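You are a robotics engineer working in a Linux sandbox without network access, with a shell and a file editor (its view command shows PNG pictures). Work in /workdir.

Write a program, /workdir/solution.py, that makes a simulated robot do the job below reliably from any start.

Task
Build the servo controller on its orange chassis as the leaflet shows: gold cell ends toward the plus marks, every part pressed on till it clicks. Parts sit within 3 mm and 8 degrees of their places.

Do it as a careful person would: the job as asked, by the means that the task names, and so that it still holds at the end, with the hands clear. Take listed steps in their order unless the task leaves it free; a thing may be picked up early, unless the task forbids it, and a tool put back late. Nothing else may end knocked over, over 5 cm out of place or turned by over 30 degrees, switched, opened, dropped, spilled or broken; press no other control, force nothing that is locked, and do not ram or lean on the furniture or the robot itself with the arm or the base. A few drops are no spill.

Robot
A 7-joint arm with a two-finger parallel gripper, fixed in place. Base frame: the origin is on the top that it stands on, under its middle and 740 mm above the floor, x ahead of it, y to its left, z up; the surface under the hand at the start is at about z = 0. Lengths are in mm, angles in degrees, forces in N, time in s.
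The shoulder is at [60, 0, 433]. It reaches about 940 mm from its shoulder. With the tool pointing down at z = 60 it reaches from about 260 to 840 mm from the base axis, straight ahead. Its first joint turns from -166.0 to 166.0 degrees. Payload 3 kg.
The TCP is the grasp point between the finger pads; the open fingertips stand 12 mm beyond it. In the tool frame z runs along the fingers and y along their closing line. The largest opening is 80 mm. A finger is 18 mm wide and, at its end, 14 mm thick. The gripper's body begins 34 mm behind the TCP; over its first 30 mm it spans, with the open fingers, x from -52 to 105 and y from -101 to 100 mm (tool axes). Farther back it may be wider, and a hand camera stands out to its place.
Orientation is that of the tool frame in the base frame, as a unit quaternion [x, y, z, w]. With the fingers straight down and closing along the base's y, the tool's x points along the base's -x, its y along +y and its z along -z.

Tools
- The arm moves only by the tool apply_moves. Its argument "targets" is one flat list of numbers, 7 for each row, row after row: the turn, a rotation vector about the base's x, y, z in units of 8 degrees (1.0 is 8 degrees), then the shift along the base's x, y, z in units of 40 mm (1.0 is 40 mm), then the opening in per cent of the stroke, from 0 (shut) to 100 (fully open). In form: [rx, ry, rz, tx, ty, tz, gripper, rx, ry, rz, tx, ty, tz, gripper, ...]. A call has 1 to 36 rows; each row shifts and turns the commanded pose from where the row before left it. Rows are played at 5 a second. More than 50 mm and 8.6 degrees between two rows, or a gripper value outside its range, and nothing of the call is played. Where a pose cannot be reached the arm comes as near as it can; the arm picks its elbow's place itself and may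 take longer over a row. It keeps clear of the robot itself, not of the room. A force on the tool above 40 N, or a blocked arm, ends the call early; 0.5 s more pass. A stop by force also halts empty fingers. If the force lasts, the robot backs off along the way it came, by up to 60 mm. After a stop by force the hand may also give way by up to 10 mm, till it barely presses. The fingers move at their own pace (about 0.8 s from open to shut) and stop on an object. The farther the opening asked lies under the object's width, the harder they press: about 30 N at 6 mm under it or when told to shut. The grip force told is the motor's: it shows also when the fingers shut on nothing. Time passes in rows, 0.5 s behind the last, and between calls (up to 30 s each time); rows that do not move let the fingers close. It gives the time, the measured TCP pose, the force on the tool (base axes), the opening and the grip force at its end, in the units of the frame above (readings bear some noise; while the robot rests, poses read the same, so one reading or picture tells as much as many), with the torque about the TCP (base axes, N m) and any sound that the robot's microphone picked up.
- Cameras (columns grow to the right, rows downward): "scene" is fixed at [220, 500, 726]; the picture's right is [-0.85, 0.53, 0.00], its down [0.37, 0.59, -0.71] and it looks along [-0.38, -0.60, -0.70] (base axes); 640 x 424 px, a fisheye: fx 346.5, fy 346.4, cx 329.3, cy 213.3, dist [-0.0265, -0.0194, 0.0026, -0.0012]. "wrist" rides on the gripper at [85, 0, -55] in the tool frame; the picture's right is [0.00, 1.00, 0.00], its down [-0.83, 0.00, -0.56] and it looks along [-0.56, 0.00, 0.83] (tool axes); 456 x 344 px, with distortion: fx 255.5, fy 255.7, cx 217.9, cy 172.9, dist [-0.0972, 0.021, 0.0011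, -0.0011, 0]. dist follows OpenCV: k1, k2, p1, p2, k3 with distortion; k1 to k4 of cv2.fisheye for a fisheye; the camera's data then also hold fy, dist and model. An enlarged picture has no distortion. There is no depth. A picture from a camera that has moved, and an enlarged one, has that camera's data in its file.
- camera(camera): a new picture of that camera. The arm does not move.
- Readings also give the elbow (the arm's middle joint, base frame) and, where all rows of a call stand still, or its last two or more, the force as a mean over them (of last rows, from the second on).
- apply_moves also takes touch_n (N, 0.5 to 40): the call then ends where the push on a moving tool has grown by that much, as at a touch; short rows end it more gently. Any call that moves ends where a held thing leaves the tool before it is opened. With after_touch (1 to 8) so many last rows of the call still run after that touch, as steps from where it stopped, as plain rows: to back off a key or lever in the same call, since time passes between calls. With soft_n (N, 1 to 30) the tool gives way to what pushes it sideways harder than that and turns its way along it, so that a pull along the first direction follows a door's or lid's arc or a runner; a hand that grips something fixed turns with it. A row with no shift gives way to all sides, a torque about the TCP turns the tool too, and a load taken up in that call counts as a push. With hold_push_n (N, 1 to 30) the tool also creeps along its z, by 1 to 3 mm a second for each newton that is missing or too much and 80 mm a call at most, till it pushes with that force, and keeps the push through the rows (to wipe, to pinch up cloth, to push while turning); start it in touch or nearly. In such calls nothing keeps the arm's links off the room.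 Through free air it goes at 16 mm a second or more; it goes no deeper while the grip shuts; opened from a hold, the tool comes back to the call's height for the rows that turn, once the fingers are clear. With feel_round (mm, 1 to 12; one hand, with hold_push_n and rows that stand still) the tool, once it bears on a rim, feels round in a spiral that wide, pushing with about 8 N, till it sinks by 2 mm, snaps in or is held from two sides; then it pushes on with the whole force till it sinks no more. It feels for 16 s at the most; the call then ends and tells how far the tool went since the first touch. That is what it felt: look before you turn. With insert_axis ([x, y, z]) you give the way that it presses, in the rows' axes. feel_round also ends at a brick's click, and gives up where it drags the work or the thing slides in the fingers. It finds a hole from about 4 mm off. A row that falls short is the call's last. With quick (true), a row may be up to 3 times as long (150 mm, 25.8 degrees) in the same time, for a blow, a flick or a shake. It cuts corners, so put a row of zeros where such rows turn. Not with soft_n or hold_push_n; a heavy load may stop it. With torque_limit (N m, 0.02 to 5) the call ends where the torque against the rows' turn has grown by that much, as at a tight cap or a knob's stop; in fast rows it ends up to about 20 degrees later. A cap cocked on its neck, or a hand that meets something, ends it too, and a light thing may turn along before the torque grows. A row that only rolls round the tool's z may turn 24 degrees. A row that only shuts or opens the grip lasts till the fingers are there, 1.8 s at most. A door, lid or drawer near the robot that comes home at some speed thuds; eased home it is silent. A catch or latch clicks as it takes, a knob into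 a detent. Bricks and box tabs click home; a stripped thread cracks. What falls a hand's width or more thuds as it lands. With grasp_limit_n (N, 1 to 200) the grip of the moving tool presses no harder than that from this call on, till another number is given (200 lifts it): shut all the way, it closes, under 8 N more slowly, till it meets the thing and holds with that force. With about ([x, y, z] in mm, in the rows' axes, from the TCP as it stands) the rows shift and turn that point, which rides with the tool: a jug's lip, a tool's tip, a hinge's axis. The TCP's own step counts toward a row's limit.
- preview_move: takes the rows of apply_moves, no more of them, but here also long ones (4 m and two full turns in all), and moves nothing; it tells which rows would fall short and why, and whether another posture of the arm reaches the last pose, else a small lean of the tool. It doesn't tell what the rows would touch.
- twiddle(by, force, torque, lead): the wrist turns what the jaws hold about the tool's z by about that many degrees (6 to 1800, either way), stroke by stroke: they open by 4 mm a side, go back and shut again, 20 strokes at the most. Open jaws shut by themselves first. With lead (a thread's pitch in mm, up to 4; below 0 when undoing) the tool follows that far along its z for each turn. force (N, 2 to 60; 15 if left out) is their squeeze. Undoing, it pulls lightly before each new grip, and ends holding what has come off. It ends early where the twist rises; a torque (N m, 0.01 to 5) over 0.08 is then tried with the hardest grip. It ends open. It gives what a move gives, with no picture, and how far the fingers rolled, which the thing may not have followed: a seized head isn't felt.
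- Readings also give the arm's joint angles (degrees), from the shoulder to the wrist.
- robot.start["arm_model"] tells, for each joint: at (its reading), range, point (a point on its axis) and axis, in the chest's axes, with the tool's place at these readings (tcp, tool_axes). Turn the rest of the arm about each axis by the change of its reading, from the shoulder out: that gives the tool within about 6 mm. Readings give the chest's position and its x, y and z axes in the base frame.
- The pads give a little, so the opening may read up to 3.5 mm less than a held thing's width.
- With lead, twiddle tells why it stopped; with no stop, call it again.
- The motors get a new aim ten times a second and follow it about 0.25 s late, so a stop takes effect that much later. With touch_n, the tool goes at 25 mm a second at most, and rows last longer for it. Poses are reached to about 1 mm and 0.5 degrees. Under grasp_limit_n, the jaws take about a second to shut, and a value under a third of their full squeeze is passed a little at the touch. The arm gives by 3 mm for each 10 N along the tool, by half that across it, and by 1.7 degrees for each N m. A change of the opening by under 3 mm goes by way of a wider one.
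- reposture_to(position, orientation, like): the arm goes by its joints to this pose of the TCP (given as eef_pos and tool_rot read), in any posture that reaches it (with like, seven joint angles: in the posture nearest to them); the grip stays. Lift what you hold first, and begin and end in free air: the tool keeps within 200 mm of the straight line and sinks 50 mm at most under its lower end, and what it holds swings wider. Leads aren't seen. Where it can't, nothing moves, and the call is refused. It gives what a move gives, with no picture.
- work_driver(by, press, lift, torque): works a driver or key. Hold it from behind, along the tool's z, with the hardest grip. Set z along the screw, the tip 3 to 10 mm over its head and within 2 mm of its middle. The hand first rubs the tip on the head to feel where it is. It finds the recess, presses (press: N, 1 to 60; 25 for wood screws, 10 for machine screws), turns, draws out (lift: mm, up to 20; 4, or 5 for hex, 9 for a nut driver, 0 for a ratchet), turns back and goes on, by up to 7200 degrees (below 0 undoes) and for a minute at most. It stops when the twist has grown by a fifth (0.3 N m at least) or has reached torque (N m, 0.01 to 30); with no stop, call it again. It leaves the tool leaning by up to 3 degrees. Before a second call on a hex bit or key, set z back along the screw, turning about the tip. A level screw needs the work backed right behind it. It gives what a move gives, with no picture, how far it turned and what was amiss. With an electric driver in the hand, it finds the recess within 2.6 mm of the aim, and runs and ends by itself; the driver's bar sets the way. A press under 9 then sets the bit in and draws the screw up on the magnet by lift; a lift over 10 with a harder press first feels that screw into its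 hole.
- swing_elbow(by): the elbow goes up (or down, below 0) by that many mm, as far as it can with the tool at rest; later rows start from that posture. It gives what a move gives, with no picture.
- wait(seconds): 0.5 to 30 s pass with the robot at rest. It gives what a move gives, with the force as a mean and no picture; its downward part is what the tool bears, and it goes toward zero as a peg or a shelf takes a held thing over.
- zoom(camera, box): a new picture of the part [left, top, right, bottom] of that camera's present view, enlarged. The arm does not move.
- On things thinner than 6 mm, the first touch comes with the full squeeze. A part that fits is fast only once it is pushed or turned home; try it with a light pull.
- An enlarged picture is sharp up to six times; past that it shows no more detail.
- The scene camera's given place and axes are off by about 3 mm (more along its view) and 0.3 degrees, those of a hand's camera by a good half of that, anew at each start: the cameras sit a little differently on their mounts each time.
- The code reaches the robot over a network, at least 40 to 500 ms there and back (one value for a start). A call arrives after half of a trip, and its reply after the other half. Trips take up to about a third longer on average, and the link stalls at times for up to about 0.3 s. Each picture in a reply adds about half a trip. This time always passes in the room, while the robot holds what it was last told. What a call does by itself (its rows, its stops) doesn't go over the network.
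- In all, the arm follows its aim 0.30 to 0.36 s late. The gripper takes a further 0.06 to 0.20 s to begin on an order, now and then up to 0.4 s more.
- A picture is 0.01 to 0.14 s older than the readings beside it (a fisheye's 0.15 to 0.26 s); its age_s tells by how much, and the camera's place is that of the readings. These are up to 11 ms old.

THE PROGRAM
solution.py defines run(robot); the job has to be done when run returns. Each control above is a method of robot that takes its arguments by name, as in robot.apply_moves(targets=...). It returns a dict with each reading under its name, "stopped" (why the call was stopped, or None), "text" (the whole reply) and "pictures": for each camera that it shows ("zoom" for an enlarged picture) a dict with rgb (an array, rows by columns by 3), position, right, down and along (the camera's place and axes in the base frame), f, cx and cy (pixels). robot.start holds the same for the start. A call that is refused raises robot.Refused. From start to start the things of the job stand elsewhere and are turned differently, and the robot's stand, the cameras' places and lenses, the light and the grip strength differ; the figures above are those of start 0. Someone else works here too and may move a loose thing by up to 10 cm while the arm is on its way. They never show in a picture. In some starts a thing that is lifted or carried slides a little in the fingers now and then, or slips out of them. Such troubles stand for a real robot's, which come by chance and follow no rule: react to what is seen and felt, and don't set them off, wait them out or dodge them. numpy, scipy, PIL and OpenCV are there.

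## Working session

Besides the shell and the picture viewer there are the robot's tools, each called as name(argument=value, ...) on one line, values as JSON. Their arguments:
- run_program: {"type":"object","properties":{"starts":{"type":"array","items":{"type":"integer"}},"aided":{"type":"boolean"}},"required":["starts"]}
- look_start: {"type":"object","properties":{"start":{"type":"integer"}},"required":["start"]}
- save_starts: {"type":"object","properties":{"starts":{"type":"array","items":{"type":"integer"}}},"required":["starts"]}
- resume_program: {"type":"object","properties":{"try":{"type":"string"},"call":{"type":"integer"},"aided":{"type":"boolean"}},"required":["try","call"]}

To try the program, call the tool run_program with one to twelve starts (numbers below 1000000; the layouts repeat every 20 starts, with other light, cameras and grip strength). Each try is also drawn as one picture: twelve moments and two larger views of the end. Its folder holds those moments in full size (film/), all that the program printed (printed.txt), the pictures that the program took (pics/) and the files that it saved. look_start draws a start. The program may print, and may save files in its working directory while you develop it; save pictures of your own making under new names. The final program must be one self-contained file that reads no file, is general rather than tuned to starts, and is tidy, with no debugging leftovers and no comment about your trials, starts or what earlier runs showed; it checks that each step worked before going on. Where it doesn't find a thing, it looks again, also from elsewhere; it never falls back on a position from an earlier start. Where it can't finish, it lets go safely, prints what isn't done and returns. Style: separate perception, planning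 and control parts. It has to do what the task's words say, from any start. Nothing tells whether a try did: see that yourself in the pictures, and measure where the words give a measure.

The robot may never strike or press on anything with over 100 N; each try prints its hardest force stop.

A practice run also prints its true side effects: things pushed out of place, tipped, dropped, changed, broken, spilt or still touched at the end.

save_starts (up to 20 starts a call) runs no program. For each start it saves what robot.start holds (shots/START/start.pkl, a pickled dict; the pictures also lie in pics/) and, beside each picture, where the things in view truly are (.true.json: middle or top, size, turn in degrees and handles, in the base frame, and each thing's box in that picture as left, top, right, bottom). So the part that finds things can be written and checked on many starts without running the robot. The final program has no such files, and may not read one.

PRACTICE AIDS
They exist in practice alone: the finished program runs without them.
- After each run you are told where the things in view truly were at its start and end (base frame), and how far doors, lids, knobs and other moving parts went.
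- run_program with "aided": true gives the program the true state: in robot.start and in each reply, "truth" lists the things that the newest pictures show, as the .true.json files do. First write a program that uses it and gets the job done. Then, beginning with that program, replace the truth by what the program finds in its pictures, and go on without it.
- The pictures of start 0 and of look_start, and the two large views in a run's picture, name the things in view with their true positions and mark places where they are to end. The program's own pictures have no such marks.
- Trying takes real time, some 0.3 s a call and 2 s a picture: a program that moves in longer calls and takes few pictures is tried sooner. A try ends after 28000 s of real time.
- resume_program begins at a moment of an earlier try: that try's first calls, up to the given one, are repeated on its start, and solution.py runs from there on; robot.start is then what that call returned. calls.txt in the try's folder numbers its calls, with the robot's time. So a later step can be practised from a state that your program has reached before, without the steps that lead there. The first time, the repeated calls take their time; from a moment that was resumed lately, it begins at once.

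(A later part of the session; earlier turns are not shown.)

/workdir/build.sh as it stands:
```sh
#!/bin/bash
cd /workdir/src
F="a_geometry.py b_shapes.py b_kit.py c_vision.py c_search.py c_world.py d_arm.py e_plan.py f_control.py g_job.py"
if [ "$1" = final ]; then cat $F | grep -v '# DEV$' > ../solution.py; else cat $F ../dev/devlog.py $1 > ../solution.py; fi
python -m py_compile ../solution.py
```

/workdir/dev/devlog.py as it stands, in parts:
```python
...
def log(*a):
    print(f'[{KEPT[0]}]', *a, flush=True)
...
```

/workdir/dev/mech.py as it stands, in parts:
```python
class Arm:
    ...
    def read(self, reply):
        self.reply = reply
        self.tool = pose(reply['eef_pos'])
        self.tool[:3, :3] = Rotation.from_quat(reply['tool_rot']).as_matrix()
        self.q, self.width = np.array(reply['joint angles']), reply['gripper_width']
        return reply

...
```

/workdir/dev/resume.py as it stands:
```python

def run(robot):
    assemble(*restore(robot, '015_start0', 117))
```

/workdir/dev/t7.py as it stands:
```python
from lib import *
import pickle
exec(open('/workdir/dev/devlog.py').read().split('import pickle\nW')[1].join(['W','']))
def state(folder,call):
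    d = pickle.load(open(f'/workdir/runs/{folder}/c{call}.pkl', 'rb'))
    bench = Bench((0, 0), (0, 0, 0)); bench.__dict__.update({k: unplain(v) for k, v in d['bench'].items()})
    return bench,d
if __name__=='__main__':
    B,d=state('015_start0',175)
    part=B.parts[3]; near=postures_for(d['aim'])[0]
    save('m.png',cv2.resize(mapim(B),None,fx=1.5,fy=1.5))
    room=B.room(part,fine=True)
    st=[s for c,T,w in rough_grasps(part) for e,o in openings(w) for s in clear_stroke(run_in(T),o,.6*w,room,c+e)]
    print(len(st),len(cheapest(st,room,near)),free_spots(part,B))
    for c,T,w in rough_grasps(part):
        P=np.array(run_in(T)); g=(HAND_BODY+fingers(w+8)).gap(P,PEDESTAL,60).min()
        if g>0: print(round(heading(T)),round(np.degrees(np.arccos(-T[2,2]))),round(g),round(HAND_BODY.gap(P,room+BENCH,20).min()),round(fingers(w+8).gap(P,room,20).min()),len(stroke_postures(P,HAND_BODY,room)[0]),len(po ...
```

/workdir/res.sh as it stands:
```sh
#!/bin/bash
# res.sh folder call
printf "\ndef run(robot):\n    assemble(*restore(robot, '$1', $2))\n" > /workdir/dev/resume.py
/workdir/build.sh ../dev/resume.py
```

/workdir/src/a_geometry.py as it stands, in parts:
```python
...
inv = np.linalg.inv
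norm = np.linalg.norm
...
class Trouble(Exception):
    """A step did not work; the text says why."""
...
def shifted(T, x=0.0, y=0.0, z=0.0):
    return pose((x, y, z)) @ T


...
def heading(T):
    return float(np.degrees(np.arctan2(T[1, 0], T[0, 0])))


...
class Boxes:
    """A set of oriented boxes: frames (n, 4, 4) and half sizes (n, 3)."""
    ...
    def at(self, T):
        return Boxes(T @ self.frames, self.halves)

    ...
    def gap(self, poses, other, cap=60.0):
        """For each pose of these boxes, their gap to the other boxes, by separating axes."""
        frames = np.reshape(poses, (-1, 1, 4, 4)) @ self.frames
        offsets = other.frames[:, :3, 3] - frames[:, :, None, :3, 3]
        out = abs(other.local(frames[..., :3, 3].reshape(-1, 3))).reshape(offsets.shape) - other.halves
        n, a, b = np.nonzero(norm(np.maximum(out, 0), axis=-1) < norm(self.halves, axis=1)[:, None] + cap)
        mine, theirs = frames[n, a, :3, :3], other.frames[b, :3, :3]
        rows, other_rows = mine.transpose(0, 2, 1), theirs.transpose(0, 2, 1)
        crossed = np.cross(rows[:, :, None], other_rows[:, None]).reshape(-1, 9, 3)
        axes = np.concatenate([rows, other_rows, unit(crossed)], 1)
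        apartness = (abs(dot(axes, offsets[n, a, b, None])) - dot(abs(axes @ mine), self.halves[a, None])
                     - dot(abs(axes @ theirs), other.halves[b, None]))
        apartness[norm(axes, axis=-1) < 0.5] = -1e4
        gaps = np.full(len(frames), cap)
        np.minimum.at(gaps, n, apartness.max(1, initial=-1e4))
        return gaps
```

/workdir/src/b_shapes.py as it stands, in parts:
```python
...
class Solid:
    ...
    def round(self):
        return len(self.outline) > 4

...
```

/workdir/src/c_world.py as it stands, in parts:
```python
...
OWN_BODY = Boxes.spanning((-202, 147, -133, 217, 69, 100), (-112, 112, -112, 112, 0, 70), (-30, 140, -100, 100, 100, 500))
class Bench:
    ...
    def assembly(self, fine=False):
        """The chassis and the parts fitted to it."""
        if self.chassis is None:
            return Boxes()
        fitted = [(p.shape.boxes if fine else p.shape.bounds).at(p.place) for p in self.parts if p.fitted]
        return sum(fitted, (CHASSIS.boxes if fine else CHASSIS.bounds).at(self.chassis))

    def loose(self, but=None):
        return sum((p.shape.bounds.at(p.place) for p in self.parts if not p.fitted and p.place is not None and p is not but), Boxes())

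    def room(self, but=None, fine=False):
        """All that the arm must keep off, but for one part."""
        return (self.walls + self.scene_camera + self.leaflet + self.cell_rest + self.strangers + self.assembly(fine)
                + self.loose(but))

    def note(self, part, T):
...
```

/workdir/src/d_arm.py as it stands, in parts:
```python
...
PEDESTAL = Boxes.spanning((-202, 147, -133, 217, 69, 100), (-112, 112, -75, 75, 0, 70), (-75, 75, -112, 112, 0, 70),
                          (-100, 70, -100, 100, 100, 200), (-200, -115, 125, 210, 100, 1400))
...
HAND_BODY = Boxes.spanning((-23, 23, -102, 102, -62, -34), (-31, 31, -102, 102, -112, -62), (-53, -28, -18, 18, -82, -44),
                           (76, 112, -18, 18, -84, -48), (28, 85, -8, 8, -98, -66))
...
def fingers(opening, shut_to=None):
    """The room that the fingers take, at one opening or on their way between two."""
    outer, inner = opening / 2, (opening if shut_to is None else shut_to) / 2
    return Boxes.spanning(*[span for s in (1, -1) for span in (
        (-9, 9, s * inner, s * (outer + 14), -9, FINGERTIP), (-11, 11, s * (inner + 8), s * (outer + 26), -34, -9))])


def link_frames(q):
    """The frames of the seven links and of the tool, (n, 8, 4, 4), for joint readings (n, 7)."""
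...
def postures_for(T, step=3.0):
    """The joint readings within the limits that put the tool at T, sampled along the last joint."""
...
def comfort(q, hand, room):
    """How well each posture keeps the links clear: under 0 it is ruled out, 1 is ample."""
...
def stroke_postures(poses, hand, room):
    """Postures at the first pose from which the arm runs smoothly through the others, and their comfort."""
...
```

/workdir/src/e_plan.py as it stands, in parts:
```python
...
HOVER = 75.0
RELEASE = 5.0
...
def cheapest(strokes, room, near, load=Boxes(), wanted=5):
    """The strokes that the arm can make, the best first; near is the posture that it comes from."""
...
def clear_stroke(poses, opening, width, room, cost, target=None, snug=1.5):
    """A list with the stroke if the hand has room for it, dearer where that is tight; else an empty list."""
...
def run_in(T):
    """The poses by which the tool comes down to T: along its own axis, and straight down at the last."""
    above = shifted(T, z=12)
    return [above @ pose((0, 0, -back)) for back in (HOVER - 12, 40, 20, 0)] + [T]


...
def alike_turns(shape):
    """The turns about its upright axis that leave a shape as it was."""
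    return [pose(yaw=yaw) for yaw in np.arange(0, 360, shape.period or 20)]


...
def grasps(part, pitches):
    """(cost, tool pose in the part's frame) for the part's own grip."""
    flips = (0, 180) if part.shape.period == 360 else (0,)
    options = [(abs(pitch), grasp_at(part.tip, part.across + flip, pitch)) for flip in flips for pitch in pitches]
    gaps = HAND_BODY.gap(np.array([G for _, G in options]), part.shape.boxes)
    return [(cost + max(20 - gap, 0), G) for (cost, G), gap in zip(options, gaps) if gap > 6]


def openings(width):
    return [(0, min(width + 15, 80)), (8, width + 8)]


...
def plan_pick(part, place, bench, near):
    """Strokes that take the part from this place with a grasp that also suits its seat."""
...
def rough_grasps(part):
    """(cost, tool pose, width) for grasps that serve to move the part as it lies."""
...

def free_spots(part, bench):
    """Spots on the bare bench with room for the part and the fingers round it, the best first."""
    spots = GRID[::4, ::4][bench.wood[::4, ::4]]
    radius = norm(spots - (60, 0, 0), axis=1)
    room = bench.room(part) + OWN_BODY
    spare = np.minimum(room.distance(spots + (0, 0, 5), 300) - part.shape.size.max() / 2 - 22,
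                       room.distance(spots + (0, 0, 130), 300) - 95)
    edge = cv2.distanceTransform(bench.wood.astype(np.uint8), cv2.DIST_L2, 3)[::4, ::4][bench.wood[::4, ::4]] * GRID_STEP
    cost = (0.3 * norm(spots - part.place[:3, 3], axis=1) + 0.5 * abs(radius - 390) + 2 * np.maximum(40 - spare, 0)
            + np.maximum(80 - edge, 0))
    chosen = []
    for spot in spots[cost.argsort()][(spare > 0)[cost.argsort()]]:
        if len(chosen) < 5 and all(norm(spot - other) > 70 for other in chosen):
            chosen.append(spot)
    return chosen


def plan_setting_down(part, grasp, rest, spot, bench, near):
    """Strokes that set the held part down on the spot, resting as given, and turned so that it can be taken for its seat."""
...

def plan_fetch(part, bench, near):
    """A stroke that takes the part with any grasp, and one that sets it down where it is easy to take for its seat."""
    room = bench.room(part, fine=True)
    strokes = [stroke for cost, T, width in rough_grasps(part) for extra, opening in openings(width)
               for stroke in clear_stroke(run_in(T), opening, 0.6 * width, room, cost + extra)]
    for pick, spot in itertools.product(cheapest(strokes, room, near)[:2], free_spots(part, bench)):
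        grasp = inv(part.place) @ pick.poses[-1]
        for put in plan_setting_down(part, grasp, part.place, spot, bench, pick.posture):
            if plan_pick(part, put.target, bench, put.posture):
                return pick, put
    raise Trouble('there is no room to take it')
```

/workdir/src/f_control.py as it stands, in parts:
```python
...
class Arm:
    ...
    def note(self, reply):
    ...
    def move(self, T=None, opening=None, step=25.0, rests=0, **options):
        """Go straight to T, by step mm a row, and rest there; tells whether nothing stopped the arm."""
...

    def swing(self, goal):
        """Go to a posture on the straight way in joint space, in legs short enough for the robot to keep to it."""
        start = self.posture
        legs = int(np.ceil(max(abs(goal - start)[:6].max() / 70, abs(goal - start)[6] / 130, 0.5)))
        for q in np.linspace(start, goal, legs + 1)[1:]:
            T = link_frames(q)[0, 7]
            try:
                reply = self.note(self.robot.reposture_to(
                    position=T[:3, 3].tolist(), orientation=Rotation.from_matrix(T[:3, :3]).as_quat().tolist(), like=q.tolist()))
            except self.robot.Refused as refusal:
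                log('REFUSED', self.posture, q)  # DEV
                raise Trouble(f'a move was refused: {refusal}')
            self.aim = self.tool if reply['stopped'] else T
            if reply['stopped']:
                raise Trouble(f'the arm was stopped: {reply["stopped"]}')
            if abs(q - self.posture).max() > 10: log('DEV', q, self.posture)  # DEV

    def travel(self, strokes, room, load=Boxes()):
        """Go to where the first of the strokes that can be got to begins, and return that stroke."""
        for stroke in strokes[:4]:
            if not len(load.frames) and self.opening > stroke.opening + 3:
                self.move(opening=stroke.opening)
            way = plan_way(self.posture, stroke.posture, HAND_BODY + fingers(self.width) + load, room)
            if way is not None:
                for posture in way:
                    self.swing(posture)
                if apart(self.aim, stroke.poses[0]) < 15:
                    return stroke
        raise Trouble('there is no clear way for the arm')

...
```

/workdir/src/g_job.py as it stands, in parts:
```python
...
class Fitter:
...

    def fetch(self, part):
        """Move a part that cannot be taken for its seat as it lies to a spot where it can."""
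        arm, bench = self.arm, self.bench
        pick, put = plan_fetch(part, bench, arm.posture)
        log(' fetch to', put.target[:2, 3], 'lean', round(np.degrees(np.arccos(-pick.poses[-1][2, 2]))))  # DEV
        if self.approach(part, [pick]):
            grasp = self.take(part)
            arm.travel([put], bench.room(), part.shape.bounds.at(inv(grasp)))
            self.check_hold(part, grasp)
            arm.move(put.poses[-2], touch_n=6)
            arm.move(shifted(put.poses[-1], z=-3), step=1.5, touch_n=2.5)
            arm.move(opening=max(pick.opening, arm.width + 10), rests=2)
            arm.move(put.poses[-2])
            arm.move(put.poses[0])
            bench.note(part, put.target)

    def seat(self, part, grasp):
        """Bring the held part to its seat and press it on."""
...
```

```bash
cd /workdir && cat > dev/ed.py <<'EOF'
def sub(p,a,b):
    p='/workdir/src/'+p; s=open(p).read(); assert s.count(a)>=1,(p,a); open(p,'w').write(s.replace(a,b))
def span(p,a,b,new):
    p='/workdir/src/'+p; s=open(p).read(); i=s.index(a); j=s.index(b,i) if b else len(s); open(p,'w').write(s[:i]+new+s[j:])
EOF
cd dev && python - <<'EOF'
from ed import *
sub('e_plan.py','''def free_spots(part, bench):
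    """Spots on the bare bench with room for the part and the fingers round it, the best first."""''','''def rough_picks(part, room, near):
    return cheapest([stroke for cost, T, width in rough_grasps(part) for extra, opening in openings(width)
                     for stroke in clear_stroke(run_in(T), opening, 0.6 * width, room, cost + extra)], room, near)


def in_the_way(part, bench, near):
    """The loose part that most keeps the hand from this one, and the room that the hand needs."""
    others = [other for other in bench.parts if other is not part and not other.fitted and other.place is not None]
    for pick in rough_picks(part, bench.fixtures(fine=True), near)[:1] if others else []:
        swept = sum(((HAND_BODY + fingers(pick.opening)).at(T) for T in pick.poses), Boxes())
        return min(others, key=lambda other: other.shape.bounds.gap(other.place, swept)[0]), swept
    raise Trouble('there is no room to take it')


def free_spots(part, bench, around, keep_off):
    """Spots on the bare bench with room for the part and the fingers round it, the best first."""''')
sub('e_plan.py','room = bench.room(part) + OWN_BODY\n','room = bench.room(part) + OWN_BODY + keep_off\n')
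sub('e_plan.py','norm(spots - part.place[:3, 3], axis=1)','norm(spots - around, axis=1)')
span('e_plan.py','def plan_fetch',None,'''def plan_fetch(part, bench, near, keep_off=Boxes()):
    """A stroke that takes the part with any grasp, and one that sets it down where it is easy to take for its seat."""
    picks = rough_picks(part, bench.room(part, fine=True), near)[:2]
    for pick, spot in itertools.product(picks, free_spots(part, bench, part.place[:3, 3], keep_off)):
        grasp = inv(part.place) @ pick.poses[-1]
        for put in plan_setting_down(part, grasp, part.place, spot, bench, pick.posture):
            if plan_pick(part, put.target, bench, put.posture):
                return pick, put
    return None
''')
sub('c_world.py','''    def room(self, but=None, fine=False):
        """All that the arm must keep off, but for one part."""
        return (self.walls + self.scene_camera + self.leaflet + self.cell_rest + self.strangers + self.assembly(fine)
                + self.loose(but))
''','''    def fixtures(self, fine=False):
        """All that stays where it is."""
        return self.walls + self.scene_camera + self.leaflet + self.cell_rest + self.strangers + self.assembly(fine)

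    def room(self, but=None, fine=False):
        """All that the arm must keep off, but for one part."""
        return self.fixtures(fine) + self.loose(but)
''')
sub('g_job.py','''    def fetch(self, part):
        """Move a part that cannot be taken for its seat as it lies to a spot where it can."""
        arm, bench = self.arm, self.bench
        pick, put = plan_fetch(part, bench, arm.posture)
''','''    def fetch(self, part, keep_off=Boxes(), depth=2):
        """Move a part that cannot be taken for its seat as it lies to a spot where it can; or first one that is in its way."""
        arm, bench = self.arm, self.bench
        plan = plan_fetch(part, bench, arm.posture, keep_off)
        if plan is None and not depth:
            raise Trouble('there is no room to take it')
        if plan is None:
            other, needed = in_the_way(part, bench, arm.posture)
            print(f'The {other.name} is in the way of the {part.name}.')
            return self.fetch(other, keep_off + needed, depth - 1)
        pick, put = plan
''')
EOF
cd ..; ./res.sh 015_start0 117
```

```text
(no output)
```

resume_program(try="015_start0", call=117, aided=true)

```text
start 0: the program crashed; ended at 259 s after 130 calls; force stops 0; side effects: none; picture: runs/016_start0/film.png
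truly, at the start (base frame, mm): main board middle [319.0, 287.0, 26.0], turned -163.0 degrees; display module middle [423.0, 185.0, 9.0], turned 52.0 degrees; driver module middle [398.0, 69.0, 11.0], turned -120.0 degrees; relay middle [172.0, 147.0, 11.0], turned -2.0 degrees; fuse middle [424.0, 128.0, 10.0], turned 91.0 degrees; terminal block middle [243.0, 151.0, 10.0], turned 152.0 degrees; lithium cell middle [397.0, 7.0, 9.0], turned -137.0 degrees; lithium cell middle [374.0, -137.0, 9.0], turned 117.0 degrees; controller hood middle [369.0, -402.0, 29.0], turned 153.0 degrees; servo controller leaflet middle [586.0, -50.0, 133.0], turned -90.0 degrees; cell rest middle [195.0, -230.0, 7.0], turned -90.0 degrees
truly, at the end (base frame, mm): main board middle [294.0, -50.0, 49.0], turned -90.0 degrees; display module middle [294.0, 10.0, 42.0], turned 90.0 degrees; driver module middle [294.0, -21.0, 43.0], turned -90.0 degrees; relay middle [294.0, -47.0, 44.0], turned 90.0 degrees; fuse middle [424.0, 128.0, 10.0], turned 91.0 degrees; terminal block middle [67.0, 368.0, 10.0], turned 152.0 degrees; lithium cell middle [397.0, 7.0, 9.0], turned -137.0 degrees; lithium cell middle [374.0, -137.0, 9.0], turned 117.0 degrees; controller hood middle [369.0, -402.0, 29.0], turned 153.0 degrees; cell rest middle [195.0, -230.0, 7.0], turned -90.0 degrees; servo controller leaflet middle [586.0, -50.0, 133.0], turned -90.0 degrees; thumb nut middle [200.0, 365.0, 7.0], turned -90.0 degrees; joint servo middle [282.0, 380.0, 16.0], turned 96.0 degrees
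truly, parts that move: lower arm link turns from -20 (shut) to 40 (open) degrees: 25 at the start, 25 to 25 on the way, 25 at the end; forearm link turns from -30 (shut) to 45 (open) degrees: 25 at the start, 25 to 25 on the way, 25 at the end; arm turret turns from -135 (shut) to 45 (open) degrees: -90 at the start, -90 to -90 on the way, -90 at the end
   0.  -0.1] 0.76 T[ 0.8  0.3 -0.3] yaw -0.1 tilt 0
[106]   hold 21.6 [-0.1  0.   0.3] [ 0.  0. -0.] 0.76 T[ 0.3 -0.  -0.7] yaw 0.1 tilt 0
[106]     call 194 None stopped in row 10: the force on the tool changed by as much as was asked; the commanded pose now lie [0.1 0.4 1.1]
[106]  fetch to [332. 176.] lean 46
[108]  hover 0.91 56 34.0 [-10.  33.  29. 155.   1.  39.  22.]
[108]   off [-0.6 -0.2  0. ] [ 0.   0.  -0.6]
[110]   z [ 0.1 -0.1  1. ] 0.99
[112]   shut 18.4 [ 0.1 -0.   0.1] [-0.1 -0.1  0. ] [0.  0.  1.1] 0.98 T[1.  0.4 0.4] yaw -1.0 tilt 0
[114]   hold 18.4 [-0.4  0.   0.3] [ 0.1 -0.  -0. ] 0.99 T[1.4 0.4 0.4] yaw -0.6 tilt 0
[114]     call 217 None stopped in row 10: the force on the tool changed by as much as was asked; the commanded pose now lie [-0.5  0.6  0.5]
[116]  hover 0.92 16 34 [ 12.  25.   6. 155. -78.   3.  36.]
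[116]   off [-0.1  0.2  0. ] [0.  0.  0.4]
[118]   z [-0.1  0.1 -0.1] 0.96
[120]   shut 18.9 [ 0.1 -0.4 -0.3] [ 0.4 -0.2  0. ] [ 0.   0.  -0.2] 0.89 T[ 1.5  0.4 -0.5] yaw 0.3 tilt 0
[120]  seat 7 [ -11.   17.  -18.  160. -120.   -6.    2.]
[122]   hold 18.9 [0.1 0.  0.5] [0.2 0.  0. ] 0.65 T[1.  0.6 0.2] yaw -0.1 tilt 0
[124]   hold 18.9 [ 1.8 -0.  -1.1] [0.6 0.  0. ] 0.15 T[ 0.6  0.1 -0.2] yaw 0.0 tilt 0
[124]     call 242 snap None [-2.4  1.8  1.7]
[124]   touch [-0.4  0.4  0.6] [-2.4  1.8  1.7] True
[126]   sits [-1.3  0.1  2.7] [0.  0.  0.3] 0.7 T[-0.7 -0.6  1.1] yaw 0.1 tilt 0
[126] == fuse  cpu 8 call 247
solution.py:1437: RuntimeWarning: invalid value encountered in arccos
  log(' fetch to', put.target[:2, 3], 'lean', round(np.degrees(np.arccos(-pick.poses[-1][2, 2]))))  # DEV
Traceback (most recent call last):
  File "solution.py", line 1584, in run
    assemble(*restore(robot, '015_start0', 117))
    ~~~~~~~~^^^^^^^^^^^^^^^^^^^^^^^^^^^^^^^^^^^^
  File "solution.py", line 1500, in assemble
    fitter.fit(part)
    ~~~~~~~~~~^^^^^^
  File "solution.py", line 1358, in fit
    self.fetch(part)
    ~~~~~~~~~~^^^^^^
  File "solution.py", line 1437, in fetch
    log(' fetch to', put.target[:2, 3], 'lean', round(np.degrees(np.arccos(-pick.poses[-1][2, 2]))))  # DEV
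                                                ~~~~~^^^^^^^^^^^^^^^^^^^^^^^^^^^^^^^^^^^^^^^^^^^^^^
ValueError: cannot convert float NaN to integer
```

```bash
cd /workdir; head -30 runs/016_start0/printed.txt | cut -c1-200; sed -i 's/round(np.degrees(np.arccos(-pick.poses\[-1\]\[2, 2\])))/round(np.degrees(np.arccos(-0.99999 * pick.poses[-1][2, 2])))/' src/g_job.py; ./res.sh 016_start0 247
```

```text
[74] == display module  cpu 1 call 117
[76]  hover 0.89 40 43 [ -13.   34.   21.  141. -109.    3. -119.]
[76]   off [-0.6 -0.   0. ] [ 0.   0.  -0.2]
[78]   z [-0.1 -0.1 -0.4] 0.84
[80]   shut 27.2 [ 0.4  0.5 -0.1] [ 0.1 -0.1  0. ] [ 0.   0.  -0.1] 0.84 T[-0.2 -0.5 -0.7] yaw -0.3 tilt 0
[80]  seat 5 [ -35.   22.   10.  157. -133.   -9. -162.]
[82]   hold 27.2 [-2.6 -0.   1.9] [-0.8  0.  -0. ] 0.73 T[-0.3 -0.7 -0.9] yaw 0.2 tilt 0
[84]   hold 27.2 [-0.5 -0.   0.1] [ 0.3 -0.   0. ] 0.84 T[-0.6 -0.3 -0.7] yaw 0.3 tilt 0
[84]     call 141 snap None [ 0.4 -0.2  0.1]
[84]   touch [-0.7  0.3  0.3] [ 0.4 -0.2  0.1] True
[86]   sits [0.  0.1 0.5] [ 0.   0.  -0.3] 0.8 T[-0.8 -0.6  1.2] yaw 0.1 tilt 0
[86] == driver module  cpu 2 call 146
[88]  hover 0.8 15 37 [ -27.   27.   22.  152.  -77.   10. -170.]
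[88]   off [-0.1  0.2  0. ] [0.  0.  0.1]
[90]   z [-0.2 -0.6 -0.8] 0.83
[92]   shut 21.3 [ 0.2  0.2 -0.1] [ 0.2 -0.5 -0. ] [ 0.   0.  -0.8] 0.74 T[-0.5 -0.1 -0.6] yaw -0.0 tilt 0
[92]  seat 7 [   0.   17.  -22.  160. -122.   -7. -169.]
[94]   hold 21.3 [-2.3  0.   2.1] [ 2.8  0.  -0. ] 0.69 T[-1.5 -0.6 -1.2] yaw 0.2 tilt 0
[96]   hold 21.3 [-1.   0.   0.7] [-1. -0. -0.] 0.7 T[-0.6 -0.9 -0.4] yaw 0.2 tilt 0
[96]   touch [-0.1  0.1  1.1] [0.4 0.2 2.1] False
[96]     call 169 snap None [-1.1 -0.1  3.7]
[96]   push [-0.5  0.1  0.1] [-1.1 -0.1  3.7] True
[98]   sits [-0.3 -0.2 -0.2] [ 0.   0.  -0.1] 0.62 T[-0.7 -0.6  0.2] yaw 0.1 tilt 0
[98] == relay  cpu 3 call 174
The terminal block is in the way of the relay.
[98]  fetch to [ 68. 368.] lean 0
[100]  hover 0.92 19 36.79999999999998 [   3.   24.   16.  160. -118.    7.  -17.]
[100]   off [-0.8 -0.6  0. ] [0.  0.  0.5]
[102]   z [ 0.   0.1 -0.3] 0.87
[104]   shut 21.6 [ 0.2 -0.  -0.1] [-0.6  0.9  0. ] [ 0.   0.  -0.1] 0.76 T[ 0.8  0.3 -0.3] yaw -0.1 tilt 0
```

resume_program(try="016_start0", call=247, aided=true)

```text
start 0: the program crashed; ended at 333 s after 67 calls; force stops 0; side effects: ctl terminal is still touched; picture: runs/017_start0/film.png
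truly, at the start (base frame, mm): main board middle [319.0, 287.0, 26.0], turned -163.0 degrees; display module middle [423.0, 185.0, 9.0], turned 52.0 degrees; driver module middle [398.0, 69.0, 11.0], turned -120.0 degrees; relay middle [172.0, 147.0, 11.0], turned -2.0 degrees; fuse middle [424.0, 128.0, 10.0], turned 91.0 degrees; terminal block middle [243.0, 151.0, 10.0], turned 152.0 degrees; lithium cell middle [397.0, 7.0, 9.0], turned -137.0 degrees; lithium cell middle [374.0, -137.0, 9.0], turned 117.0 degrees; controller hood middle [369.0, -402.0, 29.0], turned 153.0 degrees; servo controller leaflet middle [586.0, -50.0, 133.0], turned -90.0 degrees; cell rest middle [195.0, -230.0, 7.0], turned -90.0 degrees
truly, at the end (base frame, mm): main board middle [294.0, -50.0, 49.0], turned -90.0 degrees; terminal block middle [226.0, 302.0, 110.0], turned 99.0 degrees; lithium cell middle [397.0, 7.0, 9.0], turned -137.0 degrees; lithium cell middle [374.0, -137.0, 9.0], turned 117.0 degrees; controller hood middle [369.0, -402.0, 29.0], turned 153.0 degrees; thumb nut middle [200.0, 365.0, 7.0], turned -90.0 degrees; joint servo middle [282.0, 380.0, 16.0], turned 96.0 degrees; index pin middle [195.0, 435.0, 33.0], turned -90.0 degrees; pin stand middle [195.0, 435.0, 11.0], turned -90.0 degrees; joint servo middle [278.0, 445.0, 16.0], turned -84.0 degrees; counterweight middle [365.0, 425.0, 7.0], turned -90.0 degrees; arm turret middle [279.0, 591.0, 53.0], turned to -90.0 degrees (shut -135.0, open 45.0); lower arm link middle [322.0, 590.0, 132.0], turned to 25.0 degrees (shut -20.0, open 40.0); forearm link middle [397.0, 590.0, 113.0], turned to 25.0 degrees (shut -30.0, open 45.0)
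truly, parts that move: arm turret turns from -135 (shut) to 45 (open) degrees: -90 at the start, -90 to -90 on the way, -90 at the end; lower arm link turns from -20 (shut) to 40 (open) degrees: 25 at the start, 25 to 25 on the way, 25 at the end; forearm link turns from -30 (shut) to 45 (open) degrees: 25 at the start, 25 to 25 on the way, 25 at the end
.7 0.  0. ] 0.64 T[-0.3  1.  -0.8] yaw 0.3 tilt 0
[144]     call 292 snap None [ 1.5 -1.9  1.8]
[144]   touch [ 0.1 -0.2  0.5] [ 1.5 -1.9  1.8] True
[146]   sits [ 0.5  0.1 -0.1] [0.  0.  0.7] 0.79 T[-0.6 -0.6  1.1] yaw 0.1 tilt 0
[146] == terminal block  cpu 3 call 297
[148]  hover 0.92 25 37 [ 38.  33.  34. 148. -79.  18.  -5.]
[148]   off [-0.2  0.9  0. ] [0. 0. 0.]
[150]   z [-0.2  0.1 -0.4] 0.84
[152]   shut 21.3 [0.1 0.1 0.2] [-0.3  0.9  0. ] [0.  0.  0.7] 0.77 T[-0.1  0.9 -0.3] yaw -0.3 tilt 0
[152] REFUSED [ 30.1  20.1  17.6 157.3 -58.9   7.    6.5] [ -12.4   19.3  -24.2  157.2 -122.2   -9.3   -2. ]
The terminal block: a move was refused: it found no way there; nothing moved
Traceback (most recent call last):
  File "solution.py", line 1170, in swing
    reply = self.note(self.robot.reposture_to(
                      ~~~~~~~~~~~~~~~~~~~~~~~^
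  File "solution.py", line 1539, in call
    reply = getattr(self.r, name)(**k)
Refused: it found no way there; nothing moved

During handling of the above exception, another exception occurred:

Traceback (most recent call last):
  File "solution.py", line 1584, in run
    assemble(*restore(robot, '016_start0', 247))
    ~~~~~~~~^^^^^^^^^^^^^^^^^^^^^^^^^^^^^^^^^^^^
  File "solution.py", line 1500, in assemble
    fitter.fit(part)
    ~~~~~~~~~~^^^^^^
  File "solution.py", line 1360, in fit
    self.seat(part, self.take(part))
    ~~~~~~~~~^^^^^^^^^^^^^^^^^^^^^^^
  File "solution.py", line 1452, in seat
    stroke = arm.travel(plan_seating(part, grasp, bench, arm.posture), bench.room(), part.shape.bounds.at(inv(grasp)))
  File "solution.py", line 1188, in travel
    self.swing(posture)
    ~~~~~~~~~~^^^^^^^^^
  File "solution.py", line 1174, in swing
    raise Trouble(f'a move was refused: {refusal}')
<run_path>.Trouble: a move was refused: it found no way there; nothing moved
```

```bash
cd /workdir; head -22 runs/017_start0/printed.txt | cut -c1-200; grep REFUSED runs/*/printed.txt; cd dev; python - <<'EOF'
from t7 import *
B,d=state('017_start0',297)
q=np.linspace([30.1,20.1,17.6,157.3,-58.9,7.,6.5],[-12.4,19.3,-24.2,157.2,-122.2,-9.3,-2.],9)
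F=link_frames(q); hand=HAND_BODY+fingers(21)
for a,T,c,g in zip(q,F[:,7],comfort(q,hand,B.room()),hand.gap(F[:,7],PEDESTAL)): print(T[:3,3],round(np.degrees(np.arccos(-T[2,2]*.9999))),round(c,2),round(g))
EOF
```

```text
[126] == fuse  cpu 1 call 247
[126]  fetch to [332. 176.] lean 0
[128]  hover 0.96 8 24.0 [-10.  28.  17. 148. -59.   9.  65.]
[128]   off [-0.1  0.6 -0. ] [0.  0.  1.3]
[130]   z [-0.  -0.2  0.2] 0.97
[132]   shut 8.3 [ 0.2 -0.  -0. ] [-0.2  0.5  0. ] [ 0.   0.  -2.1] 0.94 T[ 0.5 -0.5 -0.5] yaw 2.0 tilt 1
[134]   hold 8.3 [-1.6 -0.   0.7] [ 0.5 -0.9 -0. ] 0.79 T[ 1.3  0.6 -0.9] yaw 1.5 tilt 1
[134]     call 267 None stopped in row 10: the force on the tool changed by as much as was asked; the commanded pose now lie [-0.2 -0.2 -0.2]
[136]  hover 0.87 12 35 [  7.  25.   9. 154. -81.   4. -23.]
[136]   off [-0.6 -0.2  0. ] [0.  0.  0.3]
[138]   z [-0.4  0.7 -1.1] 0.89
[140]   shut 19.6 [ 0.5 -0.3 -0.4] [0.8 0.5 0. ] [ 0.   0.  -0.8] 0.78 T[ 0.2  0.3 -0.5] yaw 0.9 tilt 0
[140]  seat 6 [ -14.   18.  -18.  159. -123.   -7.    0.]
[142]   hold 19.6 [-0.8  0.   0.2] [0.3 0.  0. ] 0.88 T[ 0.2  0.2 -0.5] yaw 0.8 tilt 0
[144]   hold 19.6 [ 0.4 -0.  -0.8] [0.7 0.  0. ] 0.64 T[-0.3  1.  -0.8] yaw 0.3 tilt 0
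[144]     call 292 snap None [ 1.5 -1.9  1.8]
[144]   touch [ 0.1 -0.2  0.5] [ 1.5 -1.9  1.8] True
[146]   sits [ 0.5  0.1 -0.1] [0.  0.  0.7] 0.79 T[-0.6 -0.6  1.1] yaw 0.1 tilt 0
[146] == terminal block  cpu 3 call 297
[148]  hover 0.92 25 37 [ 38.  33.  34. 148. -79.  18.  -5.]
[148]   off [-0.2  0.9  0. ] [0. 0. 0.]
[150]   z [-0.2  0.1 -0.4] 0.84
runs/017_start0/printed.txt:[152] REFUSED [ 30.1  20.1  17.6 157.3 -58.9   7.    6.5] [ -12.4   19.3  -24.2  157.2 -122.2   -9.3   -2. ]
[225.45 301.23 119.32] 1 1.0 54
[270.44 264.09 117.76] 1 1.0 50
[306.45 219.43 116.86] 2 1.0 60
[332.28 169.15 116.63] 3 1.0 60
[347.11 115.33 117.11] 3 1.0 60
[350.51  60.14 118.36] 3 1.0 60
[342.48   5.82 120.46] 2 1.0 60
[323.44 -45.44 123.53] 2 1.0 60
[294.2  -91.54 127.67] 1 1.0 60
```

```bash
cd /workdir/dev && python - <<'EOF'
from ed import *
span('f_control.py','    def swing(','    def travel(','''    def swing(self, goal, longest=70.0):
        """Go to a posture on the straight way in joint space, in legs short enough for the robot to keep to it."""
        change = abs(goal - self.posture) * (1, 1, 1, 1, 1, 1, 0.55)
        for q in np.linspace(self.posture, goal, int(change.max() / longest) + 2)[1:]:
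            T = link_frames(q)[0, 7]
            try:
                reply = self.note(self.robot.reposture_to(
                    position=T[:3, 3].tolist(), orientation=Rotation.from_matrix(T[:3, :3]).as_quat().tolist(), like=q.tolist()))
            except self.robot.Refused:
                log('REFUSED', longest, self.posture, q)  # DEV
                if longest > 10:
                    self.swing(q, longest / 3)
                elif not self.move(T):
                    raise Trouble('the arm found no way')
                continue
            self.aim = self.tool if reply['stopped'] else T
            if reply['stopped']:
                raise Trouble(f'the arm was stopped: {reply["stopped"]}')
            if abs(q - self.posture).max() > 10: log('DEV', q, self.posture)  # DEV

''')
EOF
cd ..; ./res.sh 017_start0 297
```

```text
(no output)
```

resume_program(try="017_start0", call=297, aided=true)

```text
start 0: the program crashed; ended at 682 s after 210 calls; force stops 0; side effects: none; picture: runs/018_start0/film.png
truly, at the start (base frame, mm): main board middle [319.0, 287.0, 26.0], turned -163.0 degrees; display module middle [423.0, 185.0, 9.0], turned 52.0 degrees; driver module middle [398.0, 69.0, 11.0], turned -120.0 degrees; relay middle [172.0, 147.0, 11.0], turned -2.0 degrees; fuse middle [424.0, 128.0, 10.0], turned 91.0 degrees; terminal block middle [243.0, 151.0, 10.0], turned 152.0 degrees; lithium cell middle [397.0, 7.0, 9.0], turned -137.0 degrees; lithium cell middle [374.0, -137.0, 9.0], turned 117.0 degrees; controller hood middle [369.0, -402.0, 29.0], turned 153.0 degrees; servo controller leaflet middle [586.0, -50.0, 133.0], turned -90.0 degrees; cell rest middle [195.0, -230.0, 7.0], turned -90.0 degrees
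truly, at the end (base frame, mm): main board middle [294.0, -50.0, 49.0], turned -90.0 degrees; display module middle [294.0, 10.0, 42.0], turned 90.0 degrees; driver module middle [294.0, -21.0, 43.0], turned -90.0 degrees; relay middle [294.0, -47.0, 44.0], turned 90.0 degrees; terminal block middle [294.0, -91.0, 43.0], turned 89.0 degrees; lithium cell middle [428.0, 247.0, 9.0], turned -77.0 degrees; lithium cell middle [331.0, 175.0, 9.0], turned -153.0 degrees; controller hood middle [259.0, -473.0, 29.0], turned 123.0 degrees; counterweight middle [365.0, 425.0, 7.0], turned -90.0 degrees; joint servo middle [282.0, 380.0, 16.0], turned 96.0 degrees; joint servo middle [278.0, 445.0, 16.0], turned -84.0 degrees; thumb nut middle [200.0, 365.0, 7.0], turned -90.0 degrees; index pin middle [195.0, 435.0, 33.0], turned -90.0 degrees; pin stand middle [195.0, 435.0, 11.0], turned -90.0 degrees; servo controller leaflet middle [586.0, -50.0, 133.0], turned -90.0 degrees; forearm link middle [397.0, 590.0, 113.0], turned to 25.0 degrees (shut -30.0, open 45.0)
truly, parts that move: arm turret turns from -135 (shut) to 45 (open) degrees: -90 at the start, -90 to -90 on the way, -90 at the end; forearm link turns from -30 (shut) to 45 (open) degrees: 25 at the start, 25 to 25 on the way, 25 at the end
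0. ] yaw 0.2 tilt 1
[198]   hold 16.9 [ 0.  -0.   0.6] [0.4 0.1 0. ] 0.71 T[-1.6 -1.3  0. ] yaw 0.2 tilt 1
[198]     call 438 None stopped in row 10: the force on the tool changed by as much as was asked; the commanded pose now lie [ 0.1  0.4 -0.2]
The first cell is in the way of the buzzer.
[198]  fetch to [428.  247.9] lean 0
[200]  hover 0.89 2 33.0 [ 45.  30.  -6. 143.  22.   8.  94.]
[200]   off [0.1 0.9 0. ] [0.  0.  0.4]
[202]   z [ 0.3 -1.1 -1.2] 0.93
[204]   shut 17.5 [ 0.5 -0.5  0.7] [1.1 0.2 0. ] [ 0.   0.  -0.6] 0.8 T[-1.3 -0.8  0. ] yaw 0.6 tilt 1
[206]   hold 17.5 [-0.3 -0.   0.8] [ 0.2  0.  -0. ] 0.82 T[-1.1 -1.  -0.2] yaw 0.6 tilt 1
[206]     call 460 None stopped in row 10: the force on the tool changed by as much as was asked; the commanded pose now lie [ 1.2 -0.2  0.3]
The first cell is in the way of the buzzer.
[206]  fetch to [428.  247.9] lean 0
[208]  hover 0.89 2 33.0 [ 46.  30.  -7. 143.  24.   8.  93.]
[208]   off [-0.  -0.3 -0. ] [ 0.   0.  -0.1]
[210]   z [ 0.1 -0.3 -1. ] 0.92
[212]   shut 17.3 [ 0.2 -0.5  0.8] [0.9 0.5 0. ] [ 0.   0.  -0.3] 0.77 T[-0.9 -1.2  0. ] yaw 0.6 tilt 0
[214]   hold 17.3 [-1.1 -0.   1. ] [-0.3 -0.1  0. ] 0.83 T[-1.3 -1.2 -0.5] yaw 0.6 tilt 0
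[214]     call 482 None stopped in row 10: the force on the tool changed by as much as was asked; the commanded pose now lie [0.7 0.3 0. ]
The first cell is in the way of the buzzer.
[214]  fetch to [428.  247.9] lean 0
[216]  hover 0.91 2 33.0 [ 47.  30.  -8. 143.  26.   9.  92.]
[216]   off [ 0.1  0.4 -0. ] [0.  0.  0.1]
[218]   z [ 0.3 -0.8 -1.2] 0.94
[220]   shut 17.6 [-0.3 -0.1  0.8] [0.5 0.7 0. ] [ 0.   0.  -0.4] 0.77 T[-1.6 -1.1  0. ] yaw 0.6 tilt 0
[222]   hold 17.6 [-0.3 -0.   0.7] [ 0.3  0.1 -0. ] 0.83 T[-1.6 -0.5 -0.2] yaw 0.6 tilt 0
[222]     call 504 None stopped in row 10: the force on the tool changed by as much as was asked; the commanded pose now lie [0.7 0.4 0.7]
Traceback (most recent call last):
  File "solution.py", line 1587, in run
    assemble(*restore(robot, '017_start0', 297))
    ~~~~~~~~^^^^^^^^^^^^^^^^^^^^^^^^^^^^^^^^^^^^
  File "solution.py", line 1503, in assemble
    fitter.fit(part)
    ~~~~~~~~~~^^^^^^
  File "solution.py", line 1368, in fit
    raise Trouble('it would not go on')
<run_path>.Trouble: it would not go on
```

```bash
cd /workdir; head -42 runs/018_start0/printed.txt | cut -c1-180; ls runs/018_start0/*.pkl; cd dev; python - <<'EOF'
from t7 import *
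B,d=state('018_start0',sorted(int(f.split('/c')[-1][:-4]) for f in glob.glob('../runs/018_start0/c*.pkl'))[-1])
part=B.parts[6]; near=postures_for(d['aim'])[0]
room=B.room(part,fine=True)
for c,G in grasps(part,(0,)):
  for turn in alike_turns(part.shape):
    seat=B.chassis@part.seat@turn
    P=np.array([shifted(seat@G,z=z) for z in (HOVER,50,25,part.drop)])
    claws=fingers(part.width+RELEASE,part.width)
    print(round(heading(P[-1])), (HAND_BODY+claws).gap(P,PEDESTAL,60), HAND_BODY.gap(P,room,20).min().round(1), claws.gap(P,room,10).min().round(1), len(stroke_postures(P,HAND_BODY+claws,B.room(part))[0]))
EOF
```

```text
[146] == terminal block  cpu 1 call 297
[148]  hover 0.91 25 37 [ 39.  33.  34. 148. -78.  18.  -5.]
[148]   off [-0.2  1.1  0. ] [ 0.  0. -0.]
[150]   z [-0.2 -0.1 -0.4] 0.82
[152]   shut 21.4 [-0.2  0.6  0. ] [-0.5  0.8  0. ] [0.  0.  1.1] 0.77 T[ 0.8  0.3 -0.3] yaw -0.6 tilt 0
[152] REFUSED 70.0 [ 30.6  20.2  17.1 157.3 -59.8   6.7   7.2] [  -9.7   19.8  -26.4  157.1 -121.5  -10.    -2. ]
[152]  seat 15 [  -9.   19.  -28.  159. -115.  -10.   -9.]
[154]   hold 21.3 [ 2.5  0.  -2.3] [-1.5  0.   0. ] 0.84 T[ 0.1 -0.4 -0.4] yaw -0.9 tilt 0
[156]   hold 21.3 [ 3.5  0.  -2.5] [-1.2  0.   0. ] 0.69 T[ 0.3  0.1 -0.5] yaw -0.9 tilt 0
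[156]     call 323 snap None [-0.5 -0.9  1.3]
[156]   touch [-0.2 -0.1  0.4] [-0.5 -0.9  1.3] True
[158]   sits [ 1.1 -0.1 -0.3] [ 0.   0.  -1.2] 0.75 T[-0.6 -0.3  0.9] yaw -0.9 tilt 0
[158] == buzzer  cpu 2 call 328
The hood is in the way of the buzzer.
[158]  fetch to [ 260. -472.] lean 0
[160]  hover 0.73 13 29 [-65.  28.  11. 134. -15.  19. -15.]
[160]   off [-0.   0.5  0. ] [ 0.  0. -0.]
[162]   z [ 0.8 -0.4 -1.1] 0.77
[164]   shut 13.6 [ 0.3 -0.6  0.2] [-0.4 -0.5  0. ] [ 0.   0.  -0.3] 0.68 T[-1.2 -0.8  0. ] yaw 0.3 tilt 0
[166]   hold 13.6 [-0.5  0.   0.4] [-0.1 -0.1 -0. ] 0.77 T[-0.5 -1.1  0.2] yaw 0.3 tilt 0
[166]     call 348 None stopped in row 10: the force on the tool changed by as much as was asked; the commanded pose now lie [ 1.3 -0.4  0.5]
The second cell is in the way of the buzzer.
[166]  fetch to [331.9 176. ] lean 15
[168]  hover 0.86 27 26.000000000000057 [-54.  26.  21. 152.  -7.  17.  36.]
[168]   off [-0.1 -0.4  0. ] [0.  0.  0.3]
[170]   z [ 0.2 -0.1 -1.1] 0.86
[172]   shut 17.4 [ 0.3 -0.1  0.5] [1.  0.4 0. ] [ 0.   0.  -0.1] 0.83 T[-0.1 -0.5 -0. ] yaw 0.3 tilt 0
[174]   hold 17.4 [-0.3 -0.   0.1] [-0.1  0.2  0. ] 0.69 T[ 0.8 -0.7 -0.2] yaw 0.6 tilt 0
[174]     call 370 None stopped in row 10: the force on the tool changed by as much as was asked; the commanded pose now lie [0.1 1.  0.1]
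The first cell is in the way of the buzzer.
[174]  fetch to [428.  247.9] lean 0
[176]  hover 0.92 13 33.00000000000006 [  5.  25.   6. 158.  44.  -4. 103.]
[176]   off [0.3 0.  0. ] [ 0.   0.  -0.8]
[178]   z [-0.  -0.1 -0.2] 0.89
[180]   shut 17.4 [ 0.4 -0.7  0.2] [ 0.8 -0.8  0. ] [ 0.  0. -1.] 0.78 T[-1.8 -0.1  0. ] yaw 0.8 tilt 1
[182]   hold 17.4 [-0.7  0.   0.5] [ 0.4  0.1 -0. ] 0.76 T[-1.8 -0.4  0.2] yaw 0.6 tilt 1
[182]     call 394 None stopped in row 10: the force on the tool changed by as much as was asked; the commanded pose now lie [0.5 0.5 0.3]
The first cell is in the way of the buzzer.
[182]  fetch to [428.  247.9] lean 0
[184]  hover 0.88 2 33.0 [ 42.  30.  -5. 143.  17.   8.  98.]
[184]   off [0.5 0.2 0. ] [ 0.  0. -0.]
[186]   z [ 0.3 -0.9 -0.5] 0.83
runs/018_start0/c297.pkl
runs/018_start0/c328.pkl
90 [ 55  30   5 -10] 20 6 0
110 [ 55  30   5 -12] 20 2 48
130 [55 30  5 -1] 20 1 39
150 [55 30 19  0] 20 0 0
170 [55 44 19  0] 20 0 0
-170 [55 44 19  0] 17 0 0
-150 [55 30 19  0] 12 0 56
-130 [55 30  5 -1] 12 0 0
-110 [ 55  30   5 -12] 16 2 0
-90 [ 55  30   5 -10] 20 6 0
-70 [ 55  30   5 -12] 20 2 38
-50 [55 30  5 -1] 20 1 46
-30 [55 30 20 13] 20 0 56
-10 [55 40 36 36] 20 0 56
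10 [55 40 36 36] 17 0 56
30 [55 30 20 13] 12 0 56
50 [55 30  5 -1] 12 0 0
70 [ 55  30   5 -12] 16 2 0
```

```bash
cd /workdir/dev && python - <<'EOF'
from ed import *
sub('a_geometry.py','gaps = np.full(len(frames), cap)','gaps = np.full(len(frames), float(cap))')
sub('e_plan.py','shape.period or 20','shape.period or 22.5')
sub('e_plan.py','''                return pick, put
    return None
''','''                return pick, put
    if picks:
        raise Trouble('there is no place from which it can be taken to its seat')
    return None
''')
EOF
cd ..; ./res.sh 018_start0 328
```

```text
(no output)
```

resume_program(try="018_start0", call=328, aided=true)

```text
start 0: the program crashed; ended at 408 s after 34 calls; force stops 0; side effects: none; picture: runs/019_start0/film.png
truly, at the start (base frame, mm): main board middle [319.0, 287.0, 26.0], turned -163.0 degrees; display module middle [423.0, 185.0, 9.0], turned 52.0 degrees; driver module middle [398.0, 69.0, 11.0], turned -120.0 degrees; relay middle [172.0, 147.0, 11.0], turned -2.0 degrees; fuse middle [424.0, 128.0, 10.0], turned 91.0 degrees; terminal block middle [243.0, 151.0, 10.0], turned 152.0 degrees; lithium cell middle [397.0, 7.0, 9.0], turned -137.0 degrees; lithium cell middle [374.0, -137.0, 9.0], turned 117.0 degrees; controller hood middle [369.0, -402.0, 29.0], turned 153.0 degrees; servo controller leaflet middle [586.0, -50.0, 133.0], turned -90.0 degrees; cell rest middle [195.0, -230.0, 7.0], turned -90.0 degrees
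truly, at the end (base frame, mm): main board middle [294.0, -50.0, 49.0], turned -90.0 degrees; display module middle [294.0, 10.0, 42.0], turned 90.0 degrees; driver module middle [294.0, -21.0, 43.0], turned -90.0 degrees; relay middle [294.0, -47.0, 44.0], turned 90.0 degrees; fuse middle [294.0, -69.0, 43.0], turned 90.0 degrees; terminal block middle [294.0, -91.0, 43.0], turned 89.0 degrees; buzzer middle [238.0, -50.0, 32.0], turned -123.0 degrees; lithium cell middle [397.0, 7.0, 9.0], turned -137.0 degrees; lithium cell middle [374.0, -137.0, 9.0], turned 117.0 degrees; controller hood middle [369.0, -402.0, 29.0], turned 153.0 degrees; cell rest middle [195.0, -230.0, 7.0], turned -90.0 degrees; servo controller leaflet middle [586.0, -50.0, 133.0], turned -90.0 degrees; thumb nut middle [200.0, 365.0, 7.0], turned -90.0 degrees; joint servo middle [282.0, 380.0, 16.0], turned 96.0 degrees
truly, parts that move: arm turret turns from -135 (shut) to 45 (open) degrees: -90 at the start, -90 to -90 on the way, -90 at the end
[158] == buzzer  cpu 0 call 328
[160]  hover 0.77 36 31 [ -53.   24.    5.  155.  -60.    2. -110.]
[160]   off [ 0.  -0.1  0. ] [0.  0.  0.2]
[162]   z [-1.   0.9 -2.1] 0.8
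[164]   shut 14.6 [-0.4 -0.3 -0.5] [ 0.2  0.6 -0. ] [0.  0.  0.1] 0.48 T[ 2.   0.6 -2.1] yaw -0.0 tilt 0
[164]  seat 32 [ -30.   16.   -1.  164. -144.    0.  -67.]
[166]   hold 14.6 [-0.2  0.   1.4] [-0.  -5.1  0. ] 0.62 T[ 2.4  1.  -2.6] yaw -0.0 tilt 0
[168]   hold 14.6 [ 2.   0.  -0.9] [-0.  -2.9  0. ] 0.6 T[ 1.4  0.8 -2.1] yaw -0.0 tilt 0
[168]     call 351 None stopped in row 9: the force on the tool changed by as much as was asked; the commanded pose now lies [-0.1  0.3  0.2]
[168]   let go [-0.2  0.   5.7] [-0.1  0.3  0.2]
[170]   sits [-0.5  0.4  0.8] [0.  0.  1.7] 0.75 T[-0.7 -0.7  2.5] yaw -0.0 tilt 0
[170]     call 358 snap stopped in row 14: the force on the tool changed by as much as was asked; the commanded pose now lie [-0.4  0.   0. ]
[170]   touch [-0.2  0.   1.6] [-0.4  0.   0. ] True
[172]   sits [-0.6  0.3 -0.6] [ 0.   0.  -1.3] 0.78 T[-0.7 -0.7  0.5] yaw -0.0 tilt 0
[172] == first cell  cpu 1 call 362
The first cell: there is no place from which it can be taken to its seat
Traceback (most recent call last):
  File "solution.py", line 1589, in run
    assemble(*restore(robot, '018_start0', 328))
    ~~~~~~~~^^^^^^^^^^^^^^^^^^^^^^^^^^^^^^^^^^^^
  File "solution.py", line 1505, in assemble
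    fitter.fit(part)
    ~~~~~~~~~~^^^^^^
  File "solution.py", line 1363, in fit
    self.fetch(part)
    ~~~~~~~~~~^^^^^^
  File "solution.py", line 1434, in fetch
    plan = plan_fetch(part, bench, arm.posture, keep_off)
  File "solution.py", line 1121, in plan_fetch
    raise Trouble('there is no place from which it can be taken to its seat')
<run_path>.Trouble: there is no place from which it can be taken to its seat
```

```bash
cd /workdir/dev; cat > t8.py <<'EOF'
from t7 import *
def why(B,part,near,pitches=(0,)):
  room=B.room(part,fine=True)
  for c,G in grasps(part,pitches):
    for turn in alike_turns(part.shape):
      seat=B.chassis@part.seat@turn
      P=np.array([shifted(seat@G,z=z) for z in (HOVER,50,25,part.drop)])
      claws=fingers(part.width+RELEASE,part.width)
      print(round(c),round(heading(P[-1])), (HAND_BODY+claws).gap(P,PEDESTAL,60), HAND_BODY.gap(P,room,20).min().round(1), claws.gap(P,room,10).min().round(1), len(stroke_postures(P,HAND_BODY+claws,B.room(part))[0]))
if __name__=='__main__':
  B,d=state('019_start0',362); near=postures_for(d['aim'])[0]
  for i in (7,8,9,10):
    print(B.parts[i].name); why(B,B.parts[i],near)
    B.parts[i].place=B.chassis@B.parts[i].seat; B.parts[i].fitted=True
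EOF
python t8.py
```

```text
first cell
0 180 [56.74 43.45 18.45 -0.05] 20.0 -0.3 0
0 0 [60.   39.45 38.74 38.74] 20.0 -0.3 53
second cell
0 180 [56.55 43.45 18.45 -0.05] 20.0 -0.3 62
0 0 [60.   39.45 38.51 38.51] 20.0 -0.3 65
hood
0 90 [60.   60.   35.95 17.61] 20.0 10.0 17
0 -90 [60.   60.   35.95 17.61] 20.0 10.0 13
knob
0 90 [60.   60.   45.47 45.47] 20.0 5.9 34
0 112 [60.   60.   44.43 42.45] 20.0 5.1 37
0 135 [60. 60. 60. 60.] 20.0 4.8 29
0 157 [60.   60.   60.   37.21] 20.0 5.1 26
0 180 [60.   60.   53.45 35.47] 20.0 5.9 29
0 -158 [60.   60.   60.   37.09] 20.0 5.1 39
0 -135 [60.   60.   59.25 53.58] 20.0 4.8 27
0 -113 [60.   60.   44.51 42.45] 20.0 5.1 27
0 -90 [60.   60.   45.47 45.47] 20.0 5.9 29
0 -68 [60.   60.   44.43 42.45] 20.0 5.1 39
0 -45 [60. 60. 60. 60.] 20.0 4.8 26
0 -23 [60. 60. 60. 60.] 20.0 5.1 31
0 0 [60. 60. 60. 60.] 20.0 5.9 34
0 22 [60. 60. 60. 60.] 20.0 5.1 39
0 45 [60.   60.   59.25 53.58] 20.0 4.8 34
0 67 [60.   60.   44.51 42.45] 20.0 5.1 36
```

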